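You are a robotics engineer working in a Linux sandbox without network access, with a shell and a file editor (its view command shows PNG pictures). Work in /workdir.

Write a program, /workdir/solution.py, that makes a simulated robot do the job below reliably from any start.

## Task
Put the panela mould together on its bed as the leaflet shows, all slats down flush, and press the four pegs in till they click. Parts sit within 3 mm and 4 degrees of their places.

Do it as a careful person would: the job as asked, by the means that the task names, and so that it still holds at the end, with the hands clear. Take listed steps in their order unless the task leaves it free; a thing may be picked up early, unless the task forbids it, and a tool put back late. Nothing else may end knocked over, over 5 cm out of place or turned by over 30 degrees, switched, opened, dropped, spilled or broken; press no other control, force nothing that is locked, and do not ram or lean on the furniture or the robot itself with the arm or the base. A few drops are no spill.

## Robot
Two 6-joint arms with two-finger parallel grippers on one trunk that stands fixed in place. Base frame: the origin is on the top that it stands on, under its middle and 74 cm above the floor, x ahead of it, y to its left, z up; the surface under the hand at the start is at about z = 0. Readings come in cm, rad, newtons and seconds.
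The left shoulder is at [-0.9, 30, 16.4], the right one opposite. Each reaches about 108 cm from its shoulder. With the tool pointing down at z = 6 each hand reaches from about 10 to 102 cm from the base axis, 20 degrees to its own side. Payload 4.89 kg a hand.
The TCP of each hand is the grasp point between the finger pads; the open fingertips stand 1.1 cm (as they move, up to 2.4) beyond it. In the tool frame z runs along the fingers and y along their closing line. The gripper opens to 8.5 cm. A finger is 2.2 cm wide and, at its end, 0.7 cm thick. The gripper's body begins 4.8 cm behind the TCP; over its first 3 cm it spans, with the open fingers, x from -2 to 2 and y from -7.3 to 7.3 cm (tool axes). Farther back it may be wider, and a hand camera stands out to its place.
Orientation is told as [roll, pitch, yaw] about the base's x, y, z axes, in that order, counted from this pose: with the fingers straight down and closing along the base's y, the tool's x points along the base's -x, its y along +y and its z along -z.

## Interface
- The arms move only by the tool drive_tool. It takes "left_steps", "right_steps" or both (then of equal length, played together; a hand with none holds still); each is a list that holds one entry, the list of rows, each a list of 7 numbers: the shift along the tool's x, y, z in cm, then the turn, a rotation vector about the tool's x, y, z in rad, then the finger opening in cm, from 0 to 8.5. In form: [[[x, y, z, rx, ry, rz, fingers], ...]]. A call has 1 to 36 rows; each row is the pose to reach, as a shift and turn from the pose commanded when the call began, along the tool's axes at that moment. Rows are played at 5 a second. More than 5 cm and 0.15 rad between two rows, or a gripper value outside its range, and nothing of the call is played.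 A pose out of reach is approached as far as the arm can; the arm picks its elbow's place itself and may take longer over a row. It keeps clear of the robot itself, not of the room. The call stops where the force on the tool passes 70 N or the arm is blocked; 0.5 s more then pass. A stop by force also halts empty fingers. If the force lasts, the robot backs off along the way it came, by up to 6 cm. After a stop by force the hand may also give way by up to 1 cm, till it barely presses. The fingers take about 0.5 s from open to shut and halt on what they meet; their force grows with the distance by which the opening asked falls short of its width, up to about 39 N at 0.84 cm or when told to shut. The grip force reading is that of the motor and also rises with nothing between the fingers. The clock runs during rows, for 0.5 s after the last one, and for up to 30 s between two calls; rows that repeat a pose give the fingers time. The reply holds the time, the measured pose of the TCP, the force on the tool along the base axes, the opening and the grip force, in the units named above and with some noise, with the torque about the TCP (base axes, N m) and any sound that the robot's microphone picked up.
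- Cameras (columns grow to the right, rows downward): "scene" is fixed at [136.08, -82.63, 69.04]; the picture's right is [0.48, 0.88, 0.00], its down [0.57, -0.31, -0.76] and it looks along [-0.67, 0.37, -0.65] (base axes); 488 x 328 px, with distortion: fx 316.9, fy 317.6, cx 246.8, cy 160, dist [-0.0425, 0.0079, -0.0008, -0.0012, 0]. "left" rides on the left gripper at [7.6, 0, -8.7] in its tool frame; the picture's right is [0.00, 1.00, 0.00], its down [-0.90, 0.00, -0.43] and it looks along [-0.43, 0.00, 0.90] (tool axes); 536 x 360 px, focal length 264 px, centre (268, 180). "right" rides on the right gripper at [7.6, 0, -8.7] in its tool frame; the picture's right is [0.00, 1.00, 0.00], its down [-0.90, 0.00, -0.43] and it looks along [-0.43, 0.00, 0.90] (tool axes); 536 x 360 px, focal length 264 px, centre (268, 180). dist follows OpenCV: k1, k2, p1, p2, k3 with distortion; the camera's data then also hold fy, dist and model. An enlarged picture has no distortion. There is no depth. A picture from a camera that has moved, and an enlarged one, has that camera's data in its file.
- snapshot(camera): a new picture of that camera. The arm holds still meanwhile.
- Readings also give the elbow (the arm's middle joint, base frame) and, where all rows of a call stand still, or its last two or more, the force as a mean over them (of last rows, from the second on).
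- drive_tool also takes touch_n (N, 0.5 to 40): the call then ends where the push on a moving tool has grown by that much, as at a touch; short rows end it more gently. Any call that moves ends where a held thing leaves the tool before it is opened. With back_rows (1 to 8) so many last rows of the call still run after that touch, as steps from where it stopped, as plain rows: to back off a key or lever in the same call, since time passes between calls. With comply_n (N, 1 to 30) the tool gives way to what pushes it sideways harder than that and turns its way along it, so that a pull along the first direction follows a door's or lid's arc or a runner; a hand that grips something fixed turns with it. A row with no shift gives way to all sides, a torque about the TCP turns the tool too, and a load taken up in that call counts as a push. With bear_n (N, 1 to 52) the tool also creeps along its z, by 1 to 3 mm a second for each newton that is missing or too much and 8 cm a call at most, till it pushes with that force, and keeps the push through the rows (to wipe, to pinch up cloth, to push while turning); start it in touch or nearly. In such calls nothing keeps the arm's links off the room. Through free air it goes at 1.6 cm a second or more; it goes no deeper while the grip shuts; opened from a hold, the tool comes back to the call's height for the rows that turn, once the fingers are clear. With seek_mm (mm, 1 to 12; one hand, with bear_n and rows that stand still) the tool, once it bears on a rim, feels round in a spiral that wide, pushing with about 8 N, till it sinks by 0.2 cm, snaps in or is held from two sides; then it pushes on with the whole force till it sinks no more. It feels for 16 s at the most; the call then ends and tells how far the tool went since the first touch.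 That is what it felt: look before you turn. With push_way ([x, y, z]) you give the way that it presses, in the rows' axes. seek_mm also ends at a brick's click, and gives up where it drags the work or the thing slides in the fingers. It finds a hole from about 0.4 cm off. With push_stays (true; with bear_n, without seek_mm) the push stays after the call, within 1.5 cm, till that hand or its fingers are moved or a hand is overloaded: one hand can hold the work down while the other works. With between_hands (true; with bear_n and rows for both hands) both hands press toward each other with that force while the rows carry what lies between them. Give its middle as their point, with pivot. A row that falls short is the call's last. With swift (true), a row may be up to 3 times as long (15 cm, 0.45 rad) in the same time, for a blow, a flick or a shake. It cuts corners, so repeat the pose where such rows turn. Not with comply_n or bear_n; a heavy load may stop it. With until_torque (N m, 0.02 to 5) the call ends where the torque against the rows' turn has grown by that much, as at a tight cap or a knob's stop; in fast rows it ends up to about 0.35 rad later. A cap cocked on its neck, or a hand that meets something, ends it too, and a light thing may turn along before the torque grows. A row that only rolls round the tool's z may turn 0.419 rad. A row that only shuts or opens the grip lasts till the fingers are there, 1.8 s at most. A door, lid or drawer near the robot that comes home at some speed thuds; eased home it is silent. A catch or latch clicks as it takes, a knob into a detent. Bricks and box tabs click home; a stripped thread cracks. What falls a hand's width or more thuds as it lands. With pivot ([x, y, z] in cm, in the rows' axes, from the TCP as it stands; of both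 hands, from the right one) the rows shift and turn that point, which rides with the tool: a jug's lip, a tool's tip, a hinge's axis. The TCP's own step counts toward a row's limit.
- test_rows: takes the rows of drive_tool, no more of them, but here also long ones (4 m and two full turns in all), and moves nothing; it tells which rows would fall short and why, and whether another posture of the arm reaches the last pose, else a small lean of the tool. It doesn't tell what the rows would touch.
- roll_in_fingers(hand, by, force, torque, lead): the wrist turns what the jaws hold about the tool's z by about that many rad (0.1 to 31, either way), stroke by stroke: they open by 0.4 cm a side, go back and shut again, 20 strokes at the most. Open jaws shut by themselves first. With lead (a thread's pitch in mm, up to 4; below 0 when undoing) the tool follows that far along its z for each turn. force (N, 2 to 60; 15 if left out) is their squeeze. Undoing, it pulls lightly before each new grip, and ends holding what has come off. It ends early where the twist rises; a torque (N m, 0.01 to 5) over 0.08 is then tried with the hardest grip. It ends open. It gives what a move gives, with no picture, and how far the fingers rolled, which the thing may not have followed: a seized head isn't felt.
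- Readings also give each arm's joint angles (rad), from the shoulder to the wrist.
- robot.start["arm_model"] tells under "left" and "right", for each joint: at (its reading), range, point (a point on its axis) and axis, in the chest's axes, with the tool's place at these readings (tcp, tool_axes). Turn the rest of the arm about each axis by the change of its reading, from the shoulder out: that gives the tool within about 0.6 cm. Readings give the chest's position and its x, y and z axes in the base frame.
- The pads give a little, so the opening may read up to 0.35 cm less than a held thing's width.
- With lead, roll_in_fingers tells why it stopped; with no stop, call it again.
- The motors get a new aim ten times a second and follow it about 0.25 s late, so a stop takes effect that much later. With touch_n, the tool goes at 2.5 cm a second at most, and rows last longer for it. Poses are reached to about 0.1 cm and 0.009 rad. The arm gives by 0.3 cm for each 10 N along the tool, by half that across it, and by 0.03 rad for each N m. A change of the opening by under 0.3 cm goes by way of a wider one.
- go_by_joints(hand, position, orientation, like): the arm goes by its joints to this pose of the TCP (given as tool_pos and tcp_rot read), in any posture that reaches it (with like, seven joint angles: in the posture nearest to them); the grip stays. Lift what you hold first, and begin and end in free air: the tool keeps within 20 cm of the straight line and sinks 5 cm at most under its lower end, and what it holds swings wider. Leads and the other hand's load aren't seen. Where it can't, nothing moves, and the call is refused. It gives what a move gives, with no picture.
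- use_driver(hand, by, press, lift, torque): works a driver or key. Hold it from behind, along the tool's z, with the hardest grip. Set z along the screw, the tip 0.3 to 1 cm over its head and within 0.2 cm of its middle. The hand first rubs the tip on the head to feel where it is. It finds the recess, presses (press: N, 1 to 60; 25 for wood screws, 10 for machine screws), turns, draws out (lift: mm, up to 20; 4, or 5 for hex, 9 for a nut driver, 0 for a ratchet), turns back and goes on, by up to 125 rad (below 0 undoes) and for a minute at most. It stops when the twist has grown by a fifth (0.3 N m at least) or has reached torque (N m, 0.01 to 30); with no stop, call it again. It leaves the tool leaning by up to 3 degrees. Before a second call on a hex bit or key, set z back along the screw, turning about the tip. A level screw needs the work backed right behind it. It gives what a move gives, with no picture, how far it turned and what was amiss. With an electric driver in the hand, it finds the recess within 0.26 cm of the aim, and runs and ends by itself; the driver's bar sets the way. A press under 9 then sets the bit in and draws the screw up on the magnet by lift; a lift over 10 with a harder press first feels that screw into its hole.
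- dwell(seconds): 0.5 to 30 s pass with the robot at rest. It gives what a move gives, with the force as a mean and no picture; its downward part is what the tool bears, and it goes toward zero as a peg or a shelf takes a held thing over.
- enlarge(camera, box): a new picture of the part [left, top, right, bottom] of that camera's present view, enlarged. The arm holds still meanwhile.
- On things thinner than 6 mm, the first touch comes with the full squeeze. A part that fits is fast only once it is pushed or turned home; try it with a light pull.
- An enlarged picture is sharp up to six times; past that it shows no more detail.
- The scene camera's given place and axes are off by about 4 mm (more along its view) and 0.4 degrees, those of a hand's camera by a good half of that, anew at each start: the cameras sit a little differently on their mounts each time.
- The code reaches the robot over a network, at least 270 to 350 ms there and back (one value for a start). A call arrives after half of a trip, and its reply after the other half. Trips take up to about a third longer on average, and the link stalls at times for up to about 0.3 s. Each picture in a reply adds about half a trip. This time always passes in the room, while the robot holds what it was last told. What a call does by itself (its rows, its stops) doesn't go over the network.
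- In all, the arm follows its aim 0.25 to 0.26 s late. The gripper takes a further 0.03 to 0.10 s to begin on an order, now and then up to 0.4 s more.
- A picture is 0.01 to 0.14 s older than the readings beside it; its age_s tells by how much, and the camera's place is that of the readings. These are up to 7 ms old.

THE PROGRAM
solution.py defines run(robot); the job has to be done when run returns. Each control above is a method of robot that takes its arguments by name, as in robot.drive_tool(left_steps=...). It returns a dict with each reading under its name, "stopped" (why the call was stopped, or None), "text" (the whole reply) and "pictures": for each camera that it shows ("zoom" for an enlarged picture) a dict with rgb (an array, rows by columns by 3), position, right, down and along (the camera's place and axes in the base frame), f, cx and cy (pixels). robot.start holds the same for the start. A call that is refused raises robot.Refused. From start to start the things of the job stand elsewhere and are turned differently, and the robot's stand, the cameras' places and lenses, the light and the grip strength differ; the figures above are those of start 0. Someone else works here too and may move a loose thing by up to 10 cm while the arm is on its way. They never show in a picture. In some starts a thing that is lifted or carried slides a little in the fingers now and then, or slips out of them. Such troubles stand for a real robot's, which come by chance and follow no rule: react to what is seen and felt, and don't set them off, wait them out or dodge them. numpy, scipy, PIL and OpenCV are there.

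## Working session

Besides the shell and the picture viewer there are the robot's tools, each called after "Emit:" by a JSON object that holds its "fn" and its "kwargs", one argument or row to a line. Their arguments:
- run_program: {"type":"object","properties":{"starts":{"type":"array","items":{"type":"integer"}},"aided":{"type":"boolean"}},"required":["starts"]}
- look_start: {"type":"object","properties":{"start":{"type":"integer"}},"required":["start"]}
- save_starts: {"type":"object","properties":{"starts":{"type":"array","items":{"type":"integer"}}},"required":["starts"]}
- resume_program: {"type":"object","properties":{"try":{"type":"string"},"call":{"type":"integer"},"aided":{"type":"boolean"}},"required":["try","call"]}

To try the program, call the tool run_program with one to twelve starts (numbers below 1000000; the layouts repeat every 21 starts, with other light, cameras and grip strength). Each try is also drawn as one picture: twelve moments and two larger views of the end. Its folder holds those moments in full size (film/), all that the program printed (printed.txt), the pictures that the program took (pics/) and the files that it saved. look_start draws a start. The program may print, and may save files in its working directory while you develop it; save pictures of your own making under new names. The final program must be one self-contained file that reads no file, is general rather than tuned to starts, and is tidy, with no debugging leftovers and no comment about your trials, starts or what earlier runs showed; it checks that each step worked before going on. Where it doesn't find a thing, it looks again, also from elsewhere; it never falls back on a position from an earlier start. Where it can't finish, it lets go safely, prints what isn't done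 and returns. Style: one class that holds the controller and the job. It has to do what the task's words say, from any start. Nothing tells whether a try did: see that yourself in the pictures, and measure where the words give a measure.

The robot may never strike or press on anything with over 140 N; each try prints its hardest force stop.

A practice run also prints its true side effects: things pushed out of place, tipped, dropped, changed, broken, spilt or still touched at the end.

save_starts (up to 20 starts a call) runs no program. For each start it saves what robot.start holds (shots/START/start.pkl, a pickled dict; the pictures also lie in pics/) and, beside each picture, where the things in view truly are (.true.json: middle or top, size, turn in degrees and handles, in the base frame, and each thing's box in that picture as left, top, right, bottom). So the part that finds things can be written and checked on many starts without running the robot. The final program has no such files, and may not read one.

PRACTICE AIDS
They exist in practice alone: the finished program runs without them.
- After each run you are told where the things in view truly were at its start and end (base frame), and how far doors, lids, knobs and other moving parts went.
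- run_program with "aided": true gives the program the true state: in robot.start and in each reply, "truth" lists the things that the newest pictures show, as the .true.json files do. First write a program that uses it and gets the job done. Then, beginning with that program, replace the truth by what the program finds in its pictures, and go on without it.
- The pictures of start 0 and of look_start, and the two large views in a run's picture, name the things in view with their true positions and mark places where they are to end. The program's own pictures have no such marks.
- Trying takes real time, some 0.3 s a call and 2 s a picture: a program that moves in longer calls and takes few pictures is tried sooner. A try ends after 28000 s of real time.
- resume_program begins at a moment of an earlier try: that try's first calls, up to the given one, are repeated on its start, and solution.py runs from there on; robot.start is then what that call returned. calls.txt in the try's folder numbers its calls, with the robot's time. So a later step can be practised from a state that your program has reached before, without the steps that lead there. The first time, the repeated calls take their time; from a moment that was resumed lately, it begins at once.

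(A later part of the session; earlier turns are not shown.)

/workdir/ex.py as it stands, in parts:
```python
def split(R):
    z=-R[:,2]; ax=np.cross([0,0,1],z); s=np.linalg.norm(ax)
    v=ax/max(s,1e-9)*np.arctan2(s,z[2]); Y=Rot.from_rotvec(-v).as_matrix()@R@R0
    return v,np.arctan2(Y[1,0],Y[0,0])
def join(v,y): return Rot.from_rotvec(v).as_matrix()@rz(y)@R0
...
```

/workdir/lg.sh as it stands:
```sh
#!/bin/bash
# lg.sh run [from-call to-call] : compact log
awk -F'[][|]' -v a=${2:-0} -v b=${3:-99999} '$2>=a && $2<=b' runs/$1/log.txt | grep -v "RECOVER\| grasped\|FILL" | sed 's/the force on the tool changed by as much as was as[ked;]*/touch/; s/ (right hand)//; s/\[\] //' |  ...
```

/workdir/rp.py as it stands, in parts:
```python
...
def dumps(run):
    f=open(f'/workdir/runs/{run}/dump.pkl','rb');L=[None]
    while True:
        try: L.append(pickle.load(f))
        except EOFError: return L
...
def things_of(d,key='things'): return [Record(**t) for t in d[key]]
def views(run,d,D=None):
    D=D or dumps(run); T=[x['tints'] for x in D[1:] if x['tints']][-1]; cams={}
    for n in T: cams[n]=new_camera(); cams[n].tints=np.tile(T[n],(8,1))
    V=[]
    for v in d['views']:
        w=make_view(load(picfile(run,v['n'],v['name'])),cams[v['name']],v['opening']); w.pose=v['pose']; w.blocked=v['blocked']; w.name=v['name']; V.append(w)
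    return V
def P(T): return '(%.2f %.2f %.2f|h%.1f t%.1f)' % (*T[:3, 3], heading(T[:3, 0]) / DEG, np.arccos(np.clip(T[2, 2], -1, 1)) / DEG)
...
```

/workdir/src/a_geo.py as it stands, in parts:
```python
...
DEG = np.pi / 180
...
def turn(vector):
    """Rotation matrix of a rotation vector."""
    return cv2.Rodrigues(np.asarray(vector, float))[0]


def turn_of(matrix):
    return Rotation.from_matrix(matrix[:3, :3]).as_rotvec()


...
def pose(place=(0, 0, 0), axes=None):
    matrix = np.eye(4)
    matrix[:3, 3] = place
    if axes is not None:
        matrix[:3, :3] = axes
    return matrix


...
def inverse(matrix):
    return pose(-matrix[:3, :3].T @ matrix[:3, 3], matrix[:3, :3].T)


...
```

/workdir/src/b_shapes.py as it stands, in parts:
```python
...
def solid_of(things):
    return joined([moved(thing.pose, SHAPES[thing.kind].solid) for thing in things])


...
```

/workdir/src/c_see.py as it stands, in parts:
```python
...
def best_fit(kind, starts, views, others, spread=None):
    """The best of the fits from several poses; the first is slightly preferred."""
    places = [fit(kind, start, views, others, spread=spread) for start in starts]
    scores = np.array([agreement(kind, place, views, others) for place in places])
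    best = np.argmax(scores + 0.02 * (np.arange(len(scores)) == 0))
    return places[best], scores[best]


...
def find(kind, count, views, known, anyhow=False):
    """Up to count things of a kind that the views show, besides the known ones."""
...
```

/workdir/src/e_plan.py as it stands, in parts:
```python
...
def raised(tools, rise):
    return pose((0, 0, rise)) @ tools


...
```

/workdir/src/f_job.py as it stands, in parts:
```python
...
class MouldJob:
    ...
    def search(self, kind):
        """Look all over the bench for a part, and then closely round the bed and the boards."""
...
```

```bash
cd /workdir && ./lg.sh 019_start38 140 250 230; cat rp.py
```

```text
[145|320|103]  take_in #12 4  cros(48.92 -21.89 2.80|h39.1 t0.2)0.85 end (45.14 -17.23 2.77|h-140.9 t0.1)0.87 [0, 2, 2, 4]
[149|334|104]  grasp right (46.72 -23.69 4.60|h39.1 t179.8) w1.2 o3.2 cost0.4 grip (2.84 0.00 1.80|h180.0 t180.0)
[160|345|108]   in hand #13 ['l', 'r', 's'] score 0.78 slid [ 0.01 -0.04 -0.02] [-0.17 -0.01 -0.08]
[163|356|108]    stop stopped in row 4: the force on the tool changed by as muc (61.21 -47.13 8.48|h45.4 t179.9) [0.8, 0.3, 0.7] 1.21
[163|356|108]  let_go right (63.32 -45.04 6.69|h-134.5 t0.1)
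[168|359|109]  look_into #14 cros False lrs score 0.31 misfit 1.30 [0.12 0.13 1.14] [-3.49 -0.96  0.41]
[168|359|109]  PRESS (63.20 -45.02 6.04|h-134.1 t3.6)
[173|372|109]    stop stopped in row 4: the force on the tool changed by as muc (60.15 -48.07 10.28|h135.1 t179.8) [0.3, -0.1, 0.1] 0.01
[178|377|111]  look_into #15 cros False lrs score 0.38 misfit 0.45 [0.24 0.02 0.26] [15.11 -0.01 -0.06]
[178|377|111]   !! press_home the cross slat did not go home 
[178|377|111] CHECK_MOULD
[189|401|116]  look_into #16 long True rrrls score 0.59 misfit 0.09 [-0.05  0.05 -0.01] [0.11 0.09 0.02]
[189|401|119]  look_into #17 long True rrrls score 0.61 misfit 0.08 [-0.05  0.04 -0.02] [ 0.15  0.09 -0.03]
[189|401|122]  look_into #18 long True rrrls score 0.58 misfit 0.07 [-0.05  0.03 -0.02] [ 0.04  0.08 -0.12]
[189|401|125]  look_into #19 cros False rrrls score 0.29 misfit 0.48 [0.07 0.12 0.35] [11.12 -0.15 -0.09]
[189|401|125]  PRESS (63.22 -44.98 5.25|h-134.6 t11.1)
[194|425|125]    stop stopped in row 3: the force on the tool changed by as muc (60.29 -47.95 10.25|h134.8 t179.6) [-0.2, 0.4, 0.6] 0.0
[199|429|126]  look_into #20 cros False lrs score 0.32 misfit 0.42 [ 0.21 -0.15  0.2 ] [ 8.45 -0.02 -0.11]
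[204|439|127]    stop stopped in row 2: the force on the tool changed by as muc (59.86 -47.82 10.26|h135.0 t179.7) [1.2, 0.2, 1.4] 0.0
[209|443|128]  look_into #21 cros False lrs score 0.33 misfit 0.42 [ 0.19 -0.01  0.29] [13.14 -0.07 -0.12]
[209|443|128]   !! press_home the cross slat did not go home 
[209|443|128] CHECK_MOULD
[220|468|133]  look_into #22 long True rrrls score 0.58 misfit 0.08 [-0.05  0.02 -0.02] [0.17 0.09 0.07]
[220|468|136]  look_into #23 long True rrrls score 0.60 misfit 0.07 [-0.05  0.02 -0.02] [0.17 0.08 0.05]
[220|468|140]  look_into #24 long True rrrls score 0.60 misfit 0.06 [-0.04  0.01 -0.02] [ 0.08  0.08 -0.1 ]
[220|468|142]  look_into #25 cros False rrrls score 0.30 misfit 0.42 [0.08 0.11 0.29] [10.34 -0.18 -0.11]
[220|468|142]  PRESS (63.21 -44.98 5.19|h-134.6 t10.3)
[225|491|142]    stop stopped in row 3: the force on the tool changed by as muc (60.26 -47.88 10.26|h134.9 t179.9) [0.0, 0.5, 0.9] 0.0
[230|495|144]  look_into #26 cros False lrs score 0.32 misfit 0.43 [ 0.23 -0.15  0.21] [ 8.58 -0.05 -0.07]
[235|506|144]    stop stopped in row 2: the force on the tool changed by as muc (59.75 -47.93 10.27|h134.9 t180.0) [0.1, 0.0, 0.7] 0.0
[240|510|146]  look_into #27 cros False lrs score 0.30 misfit 0.41 [ 0.18 -0.06  0.27] [10.99 -0.07 -0.14]
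[240|510|146]   !! press_home the cross slat did not go home 
[248|531|153]  take_in #28 4  cros(90.11 -32.22 3.05|h-148.7 t3.6)0.50 [0, 2, 2, 4]
    self.slide(hand, raised(self.tool(hand), max(25 - self.tool(hand)[2, 3], 0)))
"""replay helpers: dumps(run), state(run,k), views(run,d)"""
from dev import *
import pickle
exec(compile(open('/workdir/src/f_job.py').read(),'f_job','exec'))
def dumps(run):
    f=open(f'/workdir/runs/{run}/dump.pkl','rb');L=[None]
    while True:
        try: L.append(pickle.load(f))
        except EOFError: return L
def picfile(run,n,name):
    if n==0: return f'/workdir/runs/{run}/pics/000_{name}.png'
    C=[int(l.split()[0]) for l in open(f'/workdir/runs/{run}/calls.txt') if 'enlarge' in l or 'snapshot' in l]
    F=sorted((f for f in glob.glob(f'/workdir/runs/{run}/pics/*.png') if not os.path.basename(f).startswith('000')),key=lambda f:int(os.path.basename(f).split('_')[0]))
    return F[C.index(n)+len(F)-len(C)]
def things_of(d,key='things'): return [Record(**t) for t in d[key]]
def views(run,d,D=None):
    D=D or dumps(run); T=[x['tints'] for x in D[1:] if x['tints']][-1]; cams={}
    for n in T: cams[n]=new_camera(); cams[n].tints=np.tile(T[n],(8,1))
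    V=[]
    for v in d['views']:
        w=make_view(load(picfile(run,v['n'],v['name'])),cams[v['name']],v['opening']); w.pose=v['pose']; w.blocked=v['blocked']; w.name=v['name']; V.append(w)
    return V
def P(T): return '(%.2f %.2f %.2f|h%.1f t%.1f)' % (*T[:3, 3], heading(T[:3, 0]) / DEG, np.arccos(np.clip(T[2, 2], -1, 1)) / DEG)
def show(run,ks,out,k=1,nc=4):
    D=dumps(run);L=[]
    for i in ks:
        T=things_of(D[i]); L+=[draw(v,T,k) for v in views(run,D[i],D)]
    save(out,grid(L,nc))
if __name__=='__main__': show(sys.argv[1],map(int,sys.argv[2:]),'v/a.png')
```

```bash
cd /workdir && grep -a "survey\|FILL" runs/019_start38/log.txt | head -8 | cut -c1-400; sed -n 158,168p runs/019_start38/calls.txt | cut -c1-300; python rp.py 019_start38 13 14 15 19
```

```text
[41|104|64] survey leaf(44.16 -48.53 0.00|h131.3 t0.0)0.60 bed(60.69 -42.39 -0.00|h135.5 t0.0)0.71 rack(89.22 -58.89 0.00|h41.6 t0.0)0.75 boar(42.91 -14.52 -0.00|h39.1 t0.0)0.70 ('left', array([ 0.1 ,  0.08,  0.12, -0.02,  0.13,  0.07])) ('right', array([ 0.13, -0.1 , -0.04, -0.12, -0.07, -0.21])) ('scene', array([ 0.2 , -0.19, -0.05,  0.01,  0.28,  0.5 ]))
[41|104|64] FILL long slat (56.34 -46.81 4.90|h135.5 t0.0)
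[72|178|77] FILL long slat (60.69 -42.39 4.90|h135.5 t0.0)
[105|239|87] FILL long slat (65.04 -37.97 4.90|h135.5 t0.0)
[137|298|96] FILL cross slat (63.19 -44.84 4.90|h-134.5 t0.0)
[240|510|146] FILL cross slat (63.19 -44.84 4.90|h-134.5 t0.0)
[251|540|154] FILL cross slat (63.19 -44.84 4.90|h-134.5 t0.0)
[326|658|177] FILL cross slat (63.19 -44.84 4.90|h-134.5 t0.0)
158 347.9 s enlarge
159 348.4 s enlarge
160 348.9 s enlarge
161 353.0 s drive_tool
162 354.2 s drive_tool
163 356.4 s drive_tool
164 357.8 s drive_tool
165 359.4 s drive_tool
166 359.7 s enlarge
167 360.2 s enlarge
168 360.7 s enlarge
```

View /workdir/v/a.png

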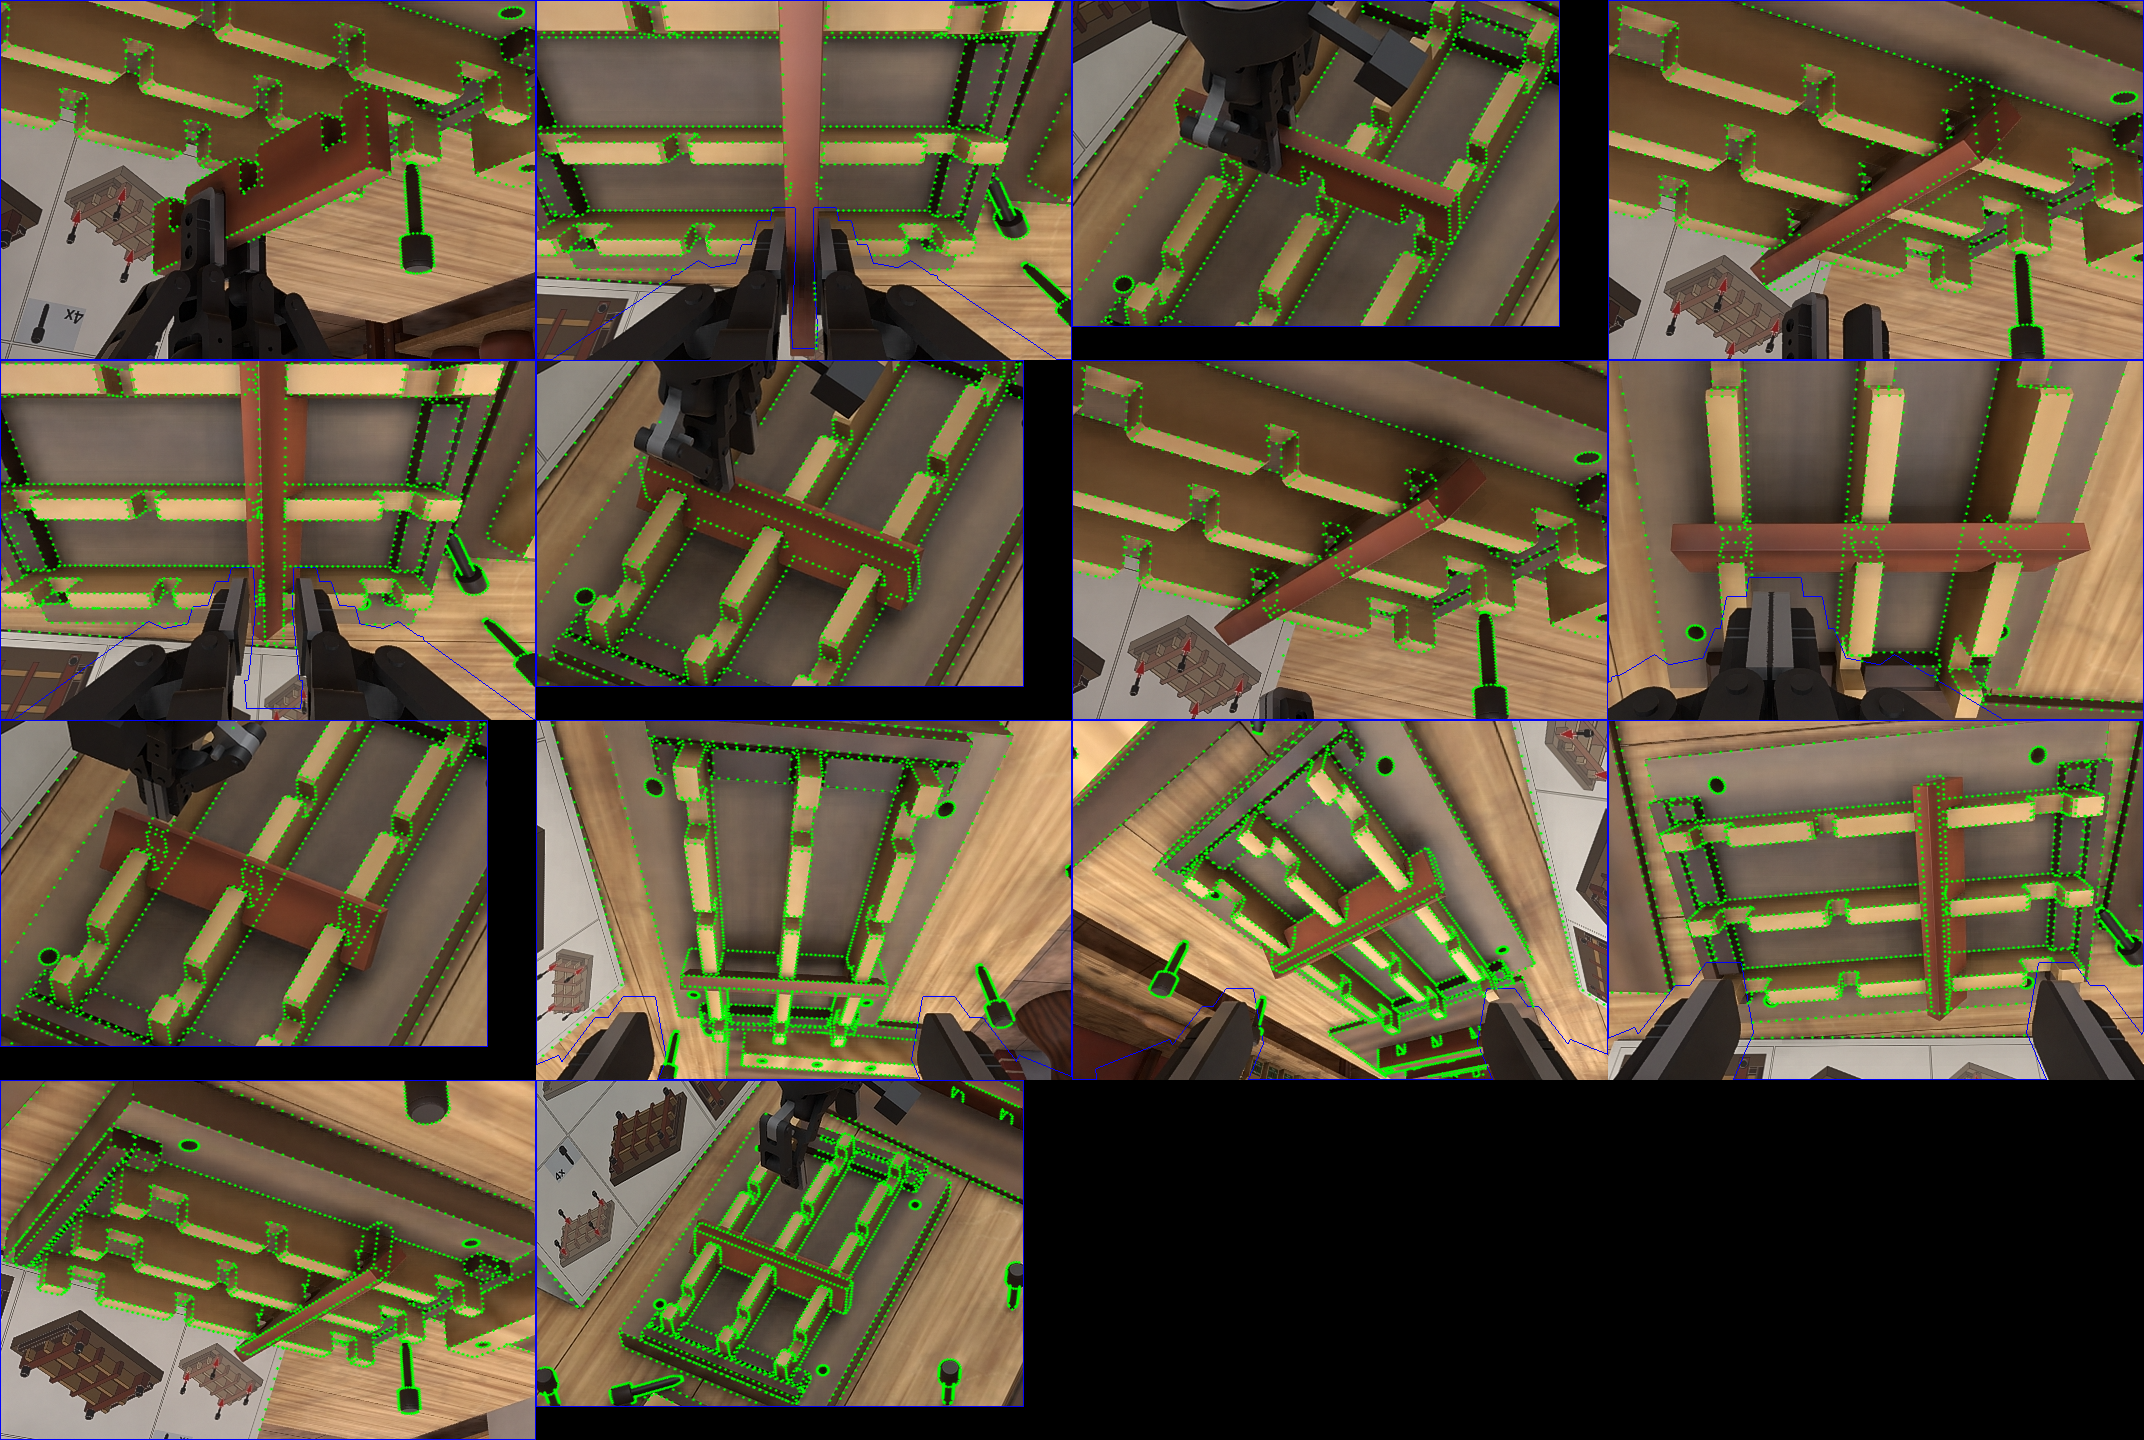

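```bash
cd /workdir && python rp.py 019_start38 28
```

```text
(no output)
```

View /workdir/v/a.png

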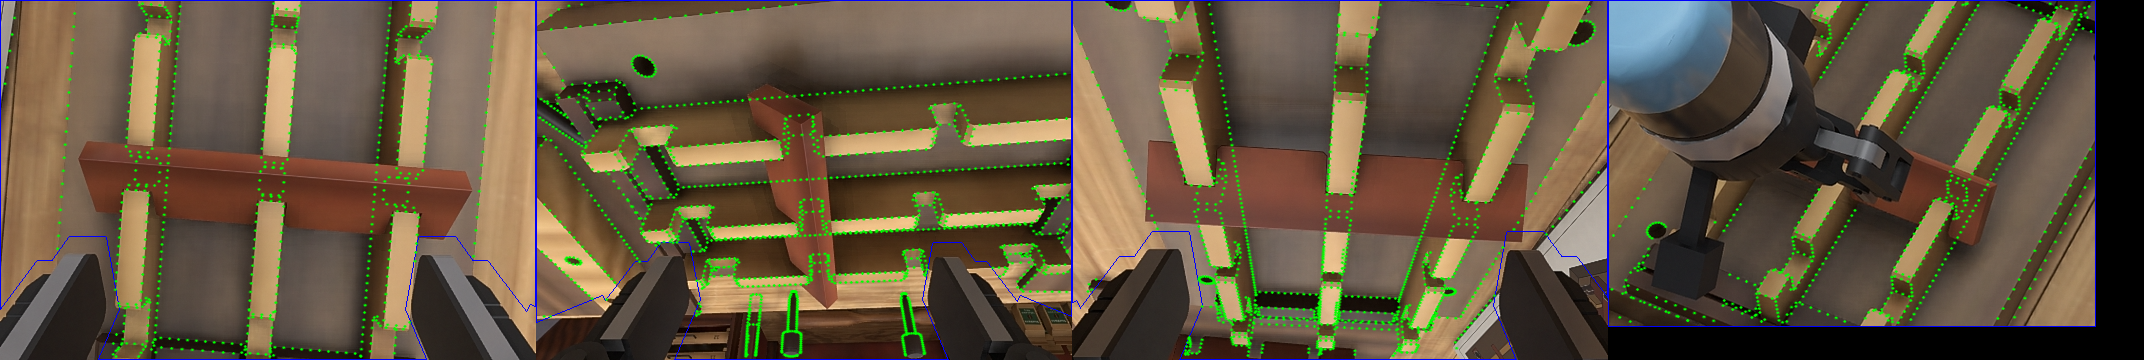

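```bash
cd /workdir && cat > q15.py <<'E'
import re,glob,collections,numpy as np
S=collections.defaultdict(list)
for f in sorted(glob.glob('runs/01[79]_*/log.txt')):
    for l in open(f,errors='ignore'):
        m=re.search(r'look_into #\d+ (\w+) +(True|False) (\w+) score ([\d.]+) misfit ([\d.]+)',l)
        if m: S[m[1],m[2],len(m[3])>3].append((float(m[4]),float(m[5]),f[5:16]))
for k,v in sorted(S.items()):
    s=np.array([x[0] for x in v]); mf=np.array([x[1] for x in v])
    print(k,len(v),'score',np.percentile(s,[0,5,50]).round(2),'misfit',np.percentile(mf,[50,95,100]).round(2), [x for x in sorted(v)[:3]])
# lateral error at let_go, and rise
for f in sorted(glob.glob('runs/01[79]_*/log.txt')):
    slot=None;o=[]
    for l in open(f,errors='ignore'):
        m=re.search(r'FILL ([a-z ]+) \(([-\d. ]+)\|',l)
        if m: kind=m[1];slot=np.array(m[2].split(),float)
        m=re.search(r'let_go right \(([-\d. ]+)\|',l)
        if m and slot is not None:
            d=np.array(m[1].split(),float)-slot
            if np.hypot(*d[:2])<1: o.append('%s%.2f/%.1f'%(kind[0],np.hypot(*d[:2]),d[2]))
    print(f[5:16],' '.join(o))
E
python q15.py
```

```text
('cros', 'False', False) 6 score [0.3  0.3  0.32] misfit [0.42 1.09 1.3 ] [(0.3, 0.41, '019_start38'), (0.31, 1.3, '019_start38'), (0.32, 0.42, '019_start38')]
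('cros', 'False', True) 2 score [0.29 0.29 0.3 ] misfit [0.45 0.48 0.48] [(0.29, 0.48, '019_start38'), (0.3, 0.42, '019_start38')]
('cros', 'True', False) 30 score [0.76 0.77 0.82] misfit [0.1  0.16 0.17] [(0.76, 0.14, '017_start31'), (0.77, 0.08, '017_start30'), (0.77, 0.08, '019_start41')]
('cros', 'True', True) 30 score [0.68 0.7  0.75] misfit [0.06 0.1  0.1 ] [(0.68, 0.05, '017_start31'), (0.7, 0.08, '019_start34'), (0.71, 0.03, '017_start32')]
('end', 'True', False) 30 score [0.8  0.81 0.84] misfit [0.1  0.14 0.17] [(0.8, 0.1, '017_start31'), (0.81, 0.12, '019_start51'), (0.82, 0.05, '017_start28')]
('end', 'True', True) 30 score [0.68 0.68 0.73] misfit [0.09 0.14 0.15] [(0.68, 0.06, '017_start31'), (0.68, 0.08, '019_start34'), (0.69, 0.15, '019_start41')]
('long', 'True', False) 48 score [0.69 0.69 0.74] misfit [0.07 0.1  0.11] [(0.69, 0.07, '019_start34'), (0.69, 0.07, '019_start41'), (0.69, 0.08, '019_start37')]
('long', 'True', True) 51 score [0.58 0.6  0.66] misfit [0.06 0.1  0.11] [(0.58, 0.07, '019_start38'), (0.58, 0.08, '019_start38'), (0.59, 0.09, '019_start38')]
('peg', 'False', False) 58 score [0.6  0.61 0.67] misfit [2.48 2.6  2.66] [(0.6, 2.46, '017_start32'), (0.61, 2.35, '017_start28'), (0.61, 2.4, '019_start37')]
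('peg', 'False', True) 2 score [0.04 0.04 0.06] misfit [0.45 0.54 0.55] [(0.04, 0.34, '017_start31'), (0.08, 0.55, '019_start41')]
('peg', 'True', True) 57 score [0.64 0.65 0.7 ] misfit [0.12 0.24 0.29] [(0.64, 0.17, '019_start35'), (0.65, 0.19, '019_start39'), (0.65, 0.2, '017_start32')]
017_start23 l0.05/0.4 l0.02/0.0 l0.05/0.5 c0.13/0.0 c0.09/0.0 e0.16/-0.1 e0.08/0.0 p0.08/2.4 p0.07/2.4 p0.03/2.6 p0.06/2.6
017_start27 l0.05/0.4 l0.01/0.4 l0.10/0.1 c0.14/-0.0 c0.04/0.0 e0.10/1.6 e0.09/0.0 p0.19/2.5 p0.02/2.6 p0.04/2.4 p0.08/2.6
017_start28 l0.04/-0.1 l0.06/0.0 l0.00/-0.0 c0.11/0.0 c0.15/0.0 e0.03/-0.1 e0.06/-0.1 p0.07/2.4 p0.03/2.5 p0.09/2.5 p0.02/2.4
017_start29 l0.04/-0.0 l0.01/-0.0 l0.01/0.1 c0.06/-0.0 c0.05/1.6 e0.06/-0.0 e0.04/0.0 p0.06/2.4 p0.01/2.5 p0.04/2.5 p0.02/2.4
017_start30 l0.03/-0.0 l0.05/0.4 l0.05/0.1 c0.06/0.0 c0.07/0.0 e0.04/0.1 e0.09/-0.0 p0.05/2.5 p0.08/2.5 p0.05/2.5
017_start31 l0.08/-0.0 l0.04/0.2 l0.06/-0.1 c0.10/0.0 c0.04/-0.1 e0.06/0.0 e0.09/-0.0 p0.04/2.5 p0.04/2.4 p0.08/2.5
017_start32 l0.01/0.0 l0.02/-0.0 l0.03/0.0 c0.01/0.0 c0.07/-0.0 e0.00/-0.0 e0.06/-0.0 p0.05/2.5 p0.14/2.4 p0.06/2.5 p0.05/2.4
017_start33 l0.04/0.4 l0.06/-0.0 l0.08/0.1 c0.08/-0.0 c0.12/-0.0 e0.06/-0.0 e0.09/-0.0 p0.09/2.6 p0.09/2.5 p0.09/2.5 p0.04/2.4
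019_start34 l0.03/0.0 l0.05/0.0 l0.04/0.0 c0.08/0.0 c0.05/-0.0 e0.06/0.0 e0.15/0.0 p0.05/2.4 p0.01/2.4 p0.04/2.5 p0.04/2.4
019_start35 l0.04/0.0 l0.04/0.4 l0.02/0.5 c0.03/0.9 c0.04/0.1 e0.11/0.0 e0.12/0.0 p0.12/2.5 p0.03/2.5 p0.06/2.5 p0.06/2.6
019_start37 l0.10/0.0 l0.09/-0.0 l0.04/0.0 c0.12/0.3 c0.13/0.0 e0.11/0.0 e0.07/0.0 p0.09/2.4 p0.09/2.4 p0.08/2.5 p0.06/2.4
019_start38 l0.01/0.0 l0.01/0.4 l0.02/0.0 c0.24/1.8
019_start39 l0.07/0.0 l0.03/-0.0 l0.06/0.5 c0.03/0.0 c0.05/-0.0 e0.14/0.1 e0.06/0.0 p0.02/2.4 p0.05/2.4 p0.08/2.7 p0.02/2.6
019_start40 l0.05/-0.0 l0.03/0.1 l0.06/0.1 c0.04/-0.0 c0.12/0.0 e0.10/0.0 e0.02/-0.1 p0.05/2.5 p0.10/2.4 p0.02/2.5 p0.03/2.3
019_start41 l0.06/-0.0 l0.05/0.0 l0.03/0.1 c0.11/0.0 c0.11/0.0 e0.08/0.0 e0.13/-0.0 p0.03/2.5 p0.02/2.4 p0.03/2.5 p0.07/2.5
019_start51 l0.07/-0.0 l0.08/-0.0 l0.05/0.0 c0.05/-0.0 c0.13/0.0 e0.08/0.0 e0.11/0.0 p0.24/2.5 p0.08/2.5 p0.09/2.5 p0.11/2.5
```

```bash
cd /workdir && cat > q16.py <<'E'
from rp import *
import time
run='019_start38';D=dumps(run)
for k in (28,19,14,15):
    V=views(run,D[k],D); T=[t for t in things_of(D[k]) if not (t.kind=='cross slat' and t.pose[0,3]>55)]
    for anyhow in (0,1):
        t=time.time(); print(k,anyhow,[(P(f.pose),round(f.score,2)) for f in find('cross slat',1,V,T,anyhow)],round(time.time()-t,1))
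    if k!=28:
        slot=D[k]['slot']
        st=[raised(slot,1.5)@pose((0,-w*0.4,0),turn(w*a*X)) for w in (1,-1) for a in (0.3,0.55)]+[raised(slot,1.8)@pose(axes=turn(w*a*X)) for w in (1,-1) for a in (0.3,0.55)]
        for s in st:
            p,sc=best_fit('cross slat',[s],V,solid_of(T)); print('  ',P(p),round(sc,2),(inverse(slot)@p)[:3,3].round(2),(turn_of(inverse(slot)@p)/DEG).round())
E
python q16.py
```

```text
28 0 [('(90.11 -32.22 3.05|h-148.7 t3.6)', np.float64(0.5))] 2.5
28 1 [('(63.57 -45.15 6.24|h-134.5 t43.6)', np.float64(0.87))] 10.0
19 0 [] 2.5
19 1 [('(63.50 -45.19 6.26|h-134.5 t42.7)', np.float64(0.8))] 14.1
   (63.22 -44.84 6.04|h-134.4 t28.3) 0.35 [-0.03  0.02  1.15] [28.  0.  0.]
   (63.30 -44.88 6.15|h-134.1 t32.9) 0.38 [-0.06  0.1   1.25] [33.  0.  0.]
   (63.31 -44.85 6.64|h-134.6 t20.0) 0.17 [-0.09  0.09  1.74] [-20.   1.  -0.]
   (63.48 -45.00 6.63|h-134.5 t30.2) 0.16 [-0.09  0.32  1.73] [-30.  -0.  -0.]
   (63.15 -44.82 6.87|h-134.7 t13.5) 0.23 [ 0.   -0.04  1.97] [13.  0. -0.]
   (63.50 -45.19 6.27|h-134.5 t42.7) 0.8 [0.03 0.47 1.37] [43.  0.  0.]
   (63.13 -44.89 6.59|h-134.6 t16.3) 0.19 [ 0.07 -0.01  1.69] [-16.  -0.  -0.]
   (63.24 -44.96 6.92|h-134.4 t21.9) 0.14 [0.04 0.12 2.02] [-22.   0.   0.]
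14 0 [] 3.3
14 1 [('(63.46 -45.15 6.25|h-134.6 t40.7)', np.float64(0.85))] 6.1
   (63.00 -44.92 6.04|h-134.5 t25.6) 0.38 [ 0.19 -0.08  1.14] [26. -0.  0.]
   (63.09 -44.89 6.43|h-136.0 t36.5) 0.35 [ 0.1  -0.04  1.53] [36. -2. -1.]
   (63.34 -45.31 6.48|h-133.9 t11.9) 0.16 [0.23 0.44 1.58] [-12.  -1.   1.]
   (63.56 -44.66 6.63|h-135.2 t36.5) 0.15 [-0.39  0.14  1.73] [-36.  -1.  -1.]
   (63.24 -44.96 6.83|h-134.4 t18.6) 0.26 [0.05 0.12 1.93] [19. -1.  0.]
   (63.46 -45.15 6.25|h-134.6 t40.6) 0.85 [0.03 0.41 1.35] [41.  0. -0.]
   (62.91 -44.98 6.31|h-134.9 t12.7) 0.19 [ 0.29 -0.1   1.41] [-13.  -1.  -1.]
   (63.20 -44.88 7.05|h-133.8 t28.0) 0.14 [0.01 0.04 2.15] [-28.  -0.   1.]
15 0 [] 4.2
15 1 [('(63.49 -45.17 6.24|h-134.6 t42.4)', np.float64(0.86))] 7.8
   (63.14 -45.00 6.09|h-134.6 t30.8) 0.52 [0.14 0.08 1.19] [31. -0. -0.]
   (63.20 -45.05 6.17|h-134.2 t34.3) 0.51 [0.14 0.15 1.27] [34.  0.  0.]
   (63.35 -45.26 6.85|h-133.9 t10.3) 0.15 [0.18 0.41 1.95] [-10.  -1.   0.]
   (63.19 -45.16 6.26|h-134.7 t27.8) 0.15 [0.22 0.23 1.36] [-28.  -0.  -0.]
   (63.03 -44.88 6.86|h-134.5 t11.4) 0.23 [ 0.13 -0.09  1.96] [11. -0. -0.]
   (63.49 -45.17 6.25|h-134.5 t42.4) 0.86 [0.02 0.45 1.35] [42.  0. -0.]
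   (63.09 -44.98 6.42|h-135.1 t14.7) 0.17 [0.16 0.02 1.52] [-15.   1.  -0.]
   (63.25 -44.69 6.90|h-134.5 t25.3) 0.12 [-0.15 -0.06  2.  ] [-25.  -0.  -0.]
```

```bash
cd /workdir && grep -a -B4 -A3 "slipped" runs/017_start31/log.txt runs/019_start41/log.txt | cut -c1-330; grep -a -B1 "slipped" runs/01[79]*/log.txt | grep -a "stop\|heard" | cut -c1-260
```

```text
runs/017_start31/log.txt-[392|768|178]  take_in #36 4  peg(99.36 -63.07 2.11|h154.4 t83.4)0.73 [0, 0, 0, 2]
runs/017_start31/log.txt-[396|777|178]  grasp right (99.03 -63.27 3.93|h-149.3 t156.6) w2.0 o4.0 cost2.7 grip (1.77 0.00 0.59|h180.0 t120.0)
runs/017_start31/log.txt-[399|784|178]  grasped right w 1.96 err [-0.03  0.18  0.04] [-0.5, 0.2, -1.4]
runs/017_start31/log.txt-[401|788|179]    stop stopped in row 8 (right hand): the held thing left the tool; the comma [] (92.26 -57.67 10.66|h-178.2 t155.3) [-0.1, 0.1, -0.6] 0.01
runs/017_start31/log.txt:[401|788|179]   !! go the peg slipped out of the right hand 
runs/017_start31/log.txt-[401|788|179] RECOVER
runs/017_start31/log.txt-[401|788|179] LOOK_FOR_LOST
runs/017_start31/log.txt-[402|790|179]      ['heard: thud'] (92.26 -57.70 10.66|h-178.1 t155.4) [0.1, 1.2, -0.2] 8.52
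--
runs/019_start41/log.txt-[359|740|183]  take_in #31 4  peg(40.45 -16.33 2.11|h-80.9 t83.3)0.77 [0, 0, 0, 2]
runs/019_start41/log.txt-[362|749|184]  grasp right (40.25 -16.65 3.94|h-121.0 t156.7) w2.0 o4.0 cost2.9 grip (1.77 0.00 0.59|h180.0 t120.0)
runs/019_start41/log.txt-[365|756|184]  grasped right w 1.93 err [-0.1  -0.1   0.09] [-0.4, -0.1, 0.4]
runs/019_start41/log.txt-[367|761|184]    stop stopped in row 11 (right hand): the held thing left the tool; the comm [] (66.10 -30.48 13.30|h-120.7 t156.8) [1.2, 0.1, -0.7] 0.0
runs/019_start41/log.txt:[367|761|184]   !! go the peg slipped out of the right hand 
runs/019_start41/log.txt-[367|761|184] RECOVER
runs/019_start41/log.txt-[367|761|184] CHECK_MOULD
runs/019_start41/log.txt-[377|778|190]  look_into #32 long True rrrls score 0.62 misfit 0.07 [-0.02 -0.06  0.  ] [-0.2   0.05  0.02]
runs/017_start31/log.txt-[401|788|179]    stop stopped in row 8 (right hand): the held thing left the tool; the comma [] (92.26 -57.67 10.66|h-178.2 t155.3) [-0.1, 0.1, -0.6] 0.01
runs/017_start32/log.txt-[180|395|128]    stop stopped in row 7 (right hand): the held thing left the tool; the comma [] (44.20 -16.80 12.98|h-132.1 t179.5) [0.3, 0.3, -0.2] 0.01
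runs/017_start32/log.txt-[267|585|175]    stop stopped in row 13 (right hand): the held thing left the tool; the comm [] (39.65 -10.66 13.26|h127.4 t179.5) [0.1, -0.2, -0.1] 0.0
runs/017_start32/log.txt-[293|659|198]      ['heard: thud'] (38.63 -14.07 17.78|h-149.8 t179.7) [0.0, 0.3, 1.1] 0.0
runs/019_start37/log.txt-[127|281|97]    stop stopped in row 7 (right hand): the held thing left the tool; the comma [] (78.79 -56.77 12.99|h58.0 t160.7) [0.0, 0.0, -0.1] 0.01
runs/019_start41/log.txt-[367|761|184]    stop stopped in row 11 (right hand): the held thing left the tool; the comm [] (66.10 -30.48 13.30|h-120.7 t156.8) [1.2, 0.1, -0.7] 0.0
```

```bash
cd /workdir && for f in runs/01[0-9]*/log.txt; do awk -v f=${f:5:12} '/FILL/{k=$3} /grasp right/{ if(k=="peg"){ s=$0; sub(/.*\) w/,"w",s); if (s !~ /t180.0\)|t170.0\)|t160.0\)/) printf "%s %s\n", f, s} } /slipped|not get hold/{print f, "    ^^^", k, $5,$6,$7,$8,$9}' $f; done | cut -c1-110
```

```text
012_start1/l w2.0 o3.2 cost3.2 gap0.50 tilt0 grip (-1.53 0.00 1.23|h180.0 t140.0)
012_start1/l w2.0 o4.0 cost4.0 gap0.58 tilt0 grip (-2.07 0.00 -0.01|h180.0 t120.0)
014_start0/l w2.0 o2.7 cost5.5 gap0.35 tilt0 grip (-2.07 0.00 0.89|h180.0 t120.0)
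014_start0/l w2.0 o3.2 cost8.6 gap0.45 tilt0 grip (-2.05 0.00 0.71|h180.0 t100.0)
014_start0/l w2.0 o3.2 cost3.2 gap0.48 tilt0 grip (-1.77 0.00 0.89|h180.0 t120.0)
014_start3/l     ^^^ end end beam slipped out of
014_start3/l w2.0 o3.2 cost4.4 gap0.56 tilt0 grip (-2.07 0.00 0.59|h180.0 t120.0)
014_start4/l     ^^^ long long slat slipped out of
014_start4/l     ^^^ cross right hand did not get
016_start2/l w2.0 o3.2 cost4.3 grip (2.07 0.00 -0.01|h180.0 t120.0)
016_start2/l w2.0 o3.2 cost4.7 grip (2.07 0.00 0.29|h180.0 t120.0)
016_start3/l w2.0 o3.2 cost5.0 grip (-2.07 0.00 -0.01|h180.0 t120.0)
016_start3/l w7.0 o8.2 cost12.8 grip (-0.70 -1.47 -2.50|h180.0 t90.0)
016_start3/l w2.0 o3.2 cost2.7 grip (1.77 0.00 0.59|h180.0 t120.0)
016_start4/l w2.0 o4.0 cost7.3 grip (2.09 0.00 0.00|h180.0 t90.0)
016_start4/l w2.0 o3.2 cost3.4 grip (1.77 0.00 0.59|h180.0 t120.0)
016_start4/l w2.0 o3.2 cost8.3 grip (-2.05 0.00 0.71|h180.0 t100.0)
016_start4/l w2.0 o4.0 cost2.6 grip (-1.77 0.00 0.59|h180.0 t120.0)
016_start5/l w1.0 o1.7 cost9.8 grip (2.20 0.00 -3.90|h180.0 t90.0)
016_start5/l w2.0 o4.0 cost2.6 grip (-1.77 0.00 0.59|h180.0 t120.0)
017_start23/ w2.0 o3.2 cost3.4 grip (1.77 0.00 0.29|h180.0 t120.0)
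017_start23/ w7.1 o7.8 cost13.0 grip (0.20 0.98 -2.38|h180.0 t97.0)
017_start23/ w2.0 o3.2 cost2.8 grip (1.77 0.00 0.59|h180.0 t120.0)
017_start23/ w2.0 o2.7 cost5.0 grip (-2.07 0.00 0.89|h180.0 t120.0)
017_start27/ w2.0 o4.0 cost1.9 grip (-1.53 0.00 0.93|h180.0 t130.0)
017_start28/ w2.0 o3.2 cost5.0 grip (-2.07 0.00 0.89|h180.0 t120.0)
017_start29/ w2.0 o4.0 cost1.1 grip (1.23 0.00 1.23|h180.0 t140.0)
017_start29/ w2.0 o2.7 cost5.0 grip (-1.83 0.00 0.33|h180.0 t130.0)
017_start30/ w7.1 o8.3 cost13.2 grip (0.60 1.73 -2.71|h180.0 t83.0)
017_start30/     ^^^ peg right hand did not get
017_start31/ w2.0 o4.0 cost2.7 grip (1.77 0.00 0.59|h180.0 t120.0)
017_start31/     ^^^ peg peg slipped out of the
017_start31/ w2.0 o2.7 cost6.1 grip (-1.47 0.00 1.79|h180.0 t120.0)
017_start32/     ^^^ cross cross slat slipped out of
017_start32/     ^^^ end end beam slipped out of
017_start32/     ^^^ end end beam slipped out of
017_start32/ w1.0 o1.7 cost9.8 grip (2.20 0.00 -3.70|h180.0 t90.0)
017_start32/ w1.0 o1.7 cost9.9 grip (2.20 0.00 -4.30|h180.0 t90.0)
017_start32/ w2.0 o3.2 cost2.8 grip (-1.77 0.00 0.59|h180.0 t120.0)
017_start32/ w2.0 o3.2 cost2.7 grip (-1.77 0.00 0.59|h180.0 t120.0)
017_start33/ w2.0 o4.0 cost2.6 grip (1.77 0.00 0.59|h180.0 t120.0)
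017_start33/ w2.0 o4.0 cost7.6 grip (-1.94 0.00 -0.52|h0.0 t70.0)
017_start33/ w2.0 o4.0 cost2.7 grip (-1.77 0.00 0.59|h180.0 t120.0)
017_start33/ w1.0 o1.7 cost9.8 grip (-2.20 0.00 -2.50|h180.0 t90.0)
017_start33/ w2.0 o3.2 cost2.7 grip (1.77 0.00 0.59|h180.0 t120.0)
018_start30/ w7.1 o7.8 cost13.8 grip (-0.80 -1.44 -2.50|h180.0 t90.0)
018_start30/ w2.0 o3.2 cost3.6 grip (-1.77 0.00 0.59|h180.0 t120.0)
019_start34/ w2.0 o3.2 cost2.7 grip (-1.53 0.00 1.23|h180.0 t130.0)
019_start35/     ^^^ long long slat slipped out of
019_start35/     ^^^ cross cross slat slipped out of
019_start37/     ^^^ long long slat slipped out of
019_start37/ w2.0 o3.2 cost2.6 grip (-1.23 0.00 1.23|h180.0 t140.0)
019_start37/ w1.0 o1.7 cost11.2 grip (2.20 0.00 -3.70|h180.0 t90.0)
019_start37/ w2.0 o3.2 cost4.8 grip (-2.07 0.00 -0.01|h180.0 t120.0)
019_start39/ w2.0 o3.2 cost1.9 grip (-1.23 0.00 0.63|h180.0 t140.0)
019_start40/ w2.0 o4.0 cost1.3 grip (-1.23 0.00 1.23|h180.0 t140.0)
019_start40/ w7.1 o8.3 cost11.8 grip (0.00 0.98 -2.38|h180.0 t97.0)
019_start40/ w2.0 o3.2 cost2.7 grip (-1.77 0.00 0.59|h180.0 t120.0)
019_start41/ w1.0 o2.2 cost10.0 grip (-2.12 0.00 -4.92|h0.0 t75.0)
019_start41/ w2.0 o4.0 cost2.9 grip (1.77 0.00 0.59|h180.0 t120.0)
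019_start41/     ^^^ peg peg slipped out of the
019_start41/ w7.1 o8.5 cost12.3 grip (0.80 -0.99 -2.50|h180.0 t90.0)
019_start41/ w2.0 o3.2 cost2.8 grip (1.77 0.00 0.59|h180.0 t120.0)
019_start41/ w7.1 o8.5 cost12.5 grip (-0.22 1.43 -2.65|h180.0 t83.0)
019_start41/     ^^^ peg right hand did not get
019_start41/ w7.1 o8.3 cost12.0 grip (0.00 -0.98 -2.38|h180.0 t97.0)
019_start41/ w2.0 o3.2 cost2.6 grip (-1.77 0.00 0.59|h180.0 t120.0)
019_start51/ w7.1 o7.8 cost13.0 grip (0.60 1.44 -2.50|h180.0 t90.0)
019_start51/ w2.0 o3.2 cost2.6 grip (-1.77 0.00 0.59|h180.0 t120.0)
```

```bash
cd /workdir && for f in runs/01[79]*/log.txt; do awk -v f=${f:5:12} '/FILL/{k=$3} /grasp right/{g=$0; sub(/.*grip /,"",g); n=0} /grasped/{w=$5; e=$0; sub(/.*err /,"",e); sub(/\].*/,"]",e)} /in hand/{ if(k=="peg" && n++==0 && g ~ /t1[0-4]0|t[789]0/){ s=$0; sub(/.*score/,"",s); print f, g, w, e, s} }' $f; done | cut -c1-170
```

```text
017_start23/ (1.77 0.00 0.29|h180.0 t120.0) 1.92 [ 0.04 -0.04  0.04]  0.66 slid [-0.07  0.01  0.01] [-0.1   0.42 -0.12]
017_start23/ (1.77 0.00 0.59|h180.0 t120.0) 1.92 [-0.02 -0.04  0.16]  0.68 slid [-0.01  0.02 -0.06] [-0.39 -0.11 -0.12]
017_start23/ (-2.07 0.00 0.89|h180.0 t120.0) 2.0 [-0.09 -0.15 -0.16]  0.63 slid [0.04 0.08 0.01] [-0.71  0.63 -0.38]
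017_start27/ (-1.53 0.00 0.93|h180.0 t130.0) 2.03 [0.14 0.12 0.11]  0.62 slid [0.07 0.05 0.08] [-0.56 -0.5  -0.09]
017_start28/ (-2.07 0.00 0.89|h180.0 t120.0) 2.0 [-0.15  0.13 -0.01]  0.61 slid [ 0.09 -0.06  0.15] [ 1.13 -4.31 -0.37]
017_start29/ (1.23 0.00 1.23|h180.0 t140.0) 1.96 [ 0.03 -0.01  0.01]  0.70 slid [-0.07 -0.   -0.08] [0.1  0.58 0.12]
017_start29/ (-1.83 0.00 0.33|h180.0 t130.0) 1.94 [ 0.01 -0.02  0.02]  0.66 slid [-0.03 -0.02 -0.04] [ 0.49 -0.12 -0.27]
017_start31/ (-1.47 0.00 1.79|h180.0 t120.0) 1.96 [-0.14 -0.02  0.1 ]  0.66 slid [ 0.   -0.05 -0.06] [ 0.64  1.85 -0.32]
017_start32/ (-1.77 0.00 0.59|h180.0 t120.0) 1.9 [-0.    0.03 -0.07]  0.65 slid [0.37 0.03 0.01] [-0.4  -0.41  0.28]
017_start32/ (-1.77 0.00 0.59|h180.0 t120.0) 1.92 [-0.   -0.03 -0.06]  0.61 slid [-0.01  0.02 -0.05] [-0.27 -0.12  0.02]
017_start33/ (1.77 0.00 0.59|h180.0 t120.0) 1.94 [ 0.12 -0.    0.05]  0.70 slid [-0.14 -0.04 -0.14] [0.86 0.64 0.67]
017_start33/ (-1.77 0.00 0.59|h180.0 t120.0) 1.94 [ 0.04  0.03 -0.03]  0.65 slid [ 0.02 -0.03  0.11] [ 0.47 -0.14  0.12]
017_start33/ (1.77 0.00 0.59|h180.0 t120.0) 1.93 [ 0.02 -0.03 -0.  ]  0.66 slid [-0.04 -0.02 -0.04] [ 0.57 -0.25  0.67]
019_start34/ (-1.53 0.00 1.23|h180.0 t130.0) 1.94 [-0.08  0.05  0.07]  0.65 slid [ 0.07  0.02 -0.02] [-0.04 -0.09 -0.35]
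019_start37/ (-1.23 0.00 1.23|h180.0 t140.0) 1.98 [-0.13  0.01 -0.11]  0.65 slid [-0.1  -0.02  0.04] [-0.01  0.    0.31]
019_start37/ (-2.07 0.00 -0.01|h180.0 t120.0) 1.95 [-0.05 -0.09  0.05]  0.67 slid [-0.03  0.05  0.  ] [-0.89  0.65  0.11]
019_start39/ (-1.23 0.00 0.63|h180.0 t140.0) 1.96 [ 0.06 -0.04  0.04]  0.63 slid [ 0.03  0.03 -0.08] [-0.55 -0.06  0.21]
019_start40/ (-1.23 0.00 1.23|h180.0 t140.0) 1.92 [-0.01  0.05  0.  ]  0.64 slid [-0.   -0.05  0.02] [ 0.67 -0.27 -0.12]
019_start40/ (-1.77 0.00 0.59|h180.0 t120.0) 1.91 [ 0.01 -0.06  0.02]  0.60 slid [0.03 0.01 0.03] [-0.25  0.09  0.14]
019_start41/ (1.77 0.00 0.59|h180.0 t120.0) 2.01 [-0.01 -0.03 -0.03]  0.67 slid [-0.07  0.01  0.03] [-0.11  0.39 -0.19]
019_start41/ (-1.77 0.00 0.59|h180.0 t120.0) 1.91 [ 0.1  -0.01 -0.02]  0.62 slid [-0.02 -0.02  0.01] [ 0.32  0.08 -0.34]
019_start51/ (-1.77 0.00 0.59|h180.0 t120.0) 1.98 [ 0.04 -0.05 -0.05]  0.64 slid [0.01 0.01 0.05] [-0.22  0.35  0.06]
```

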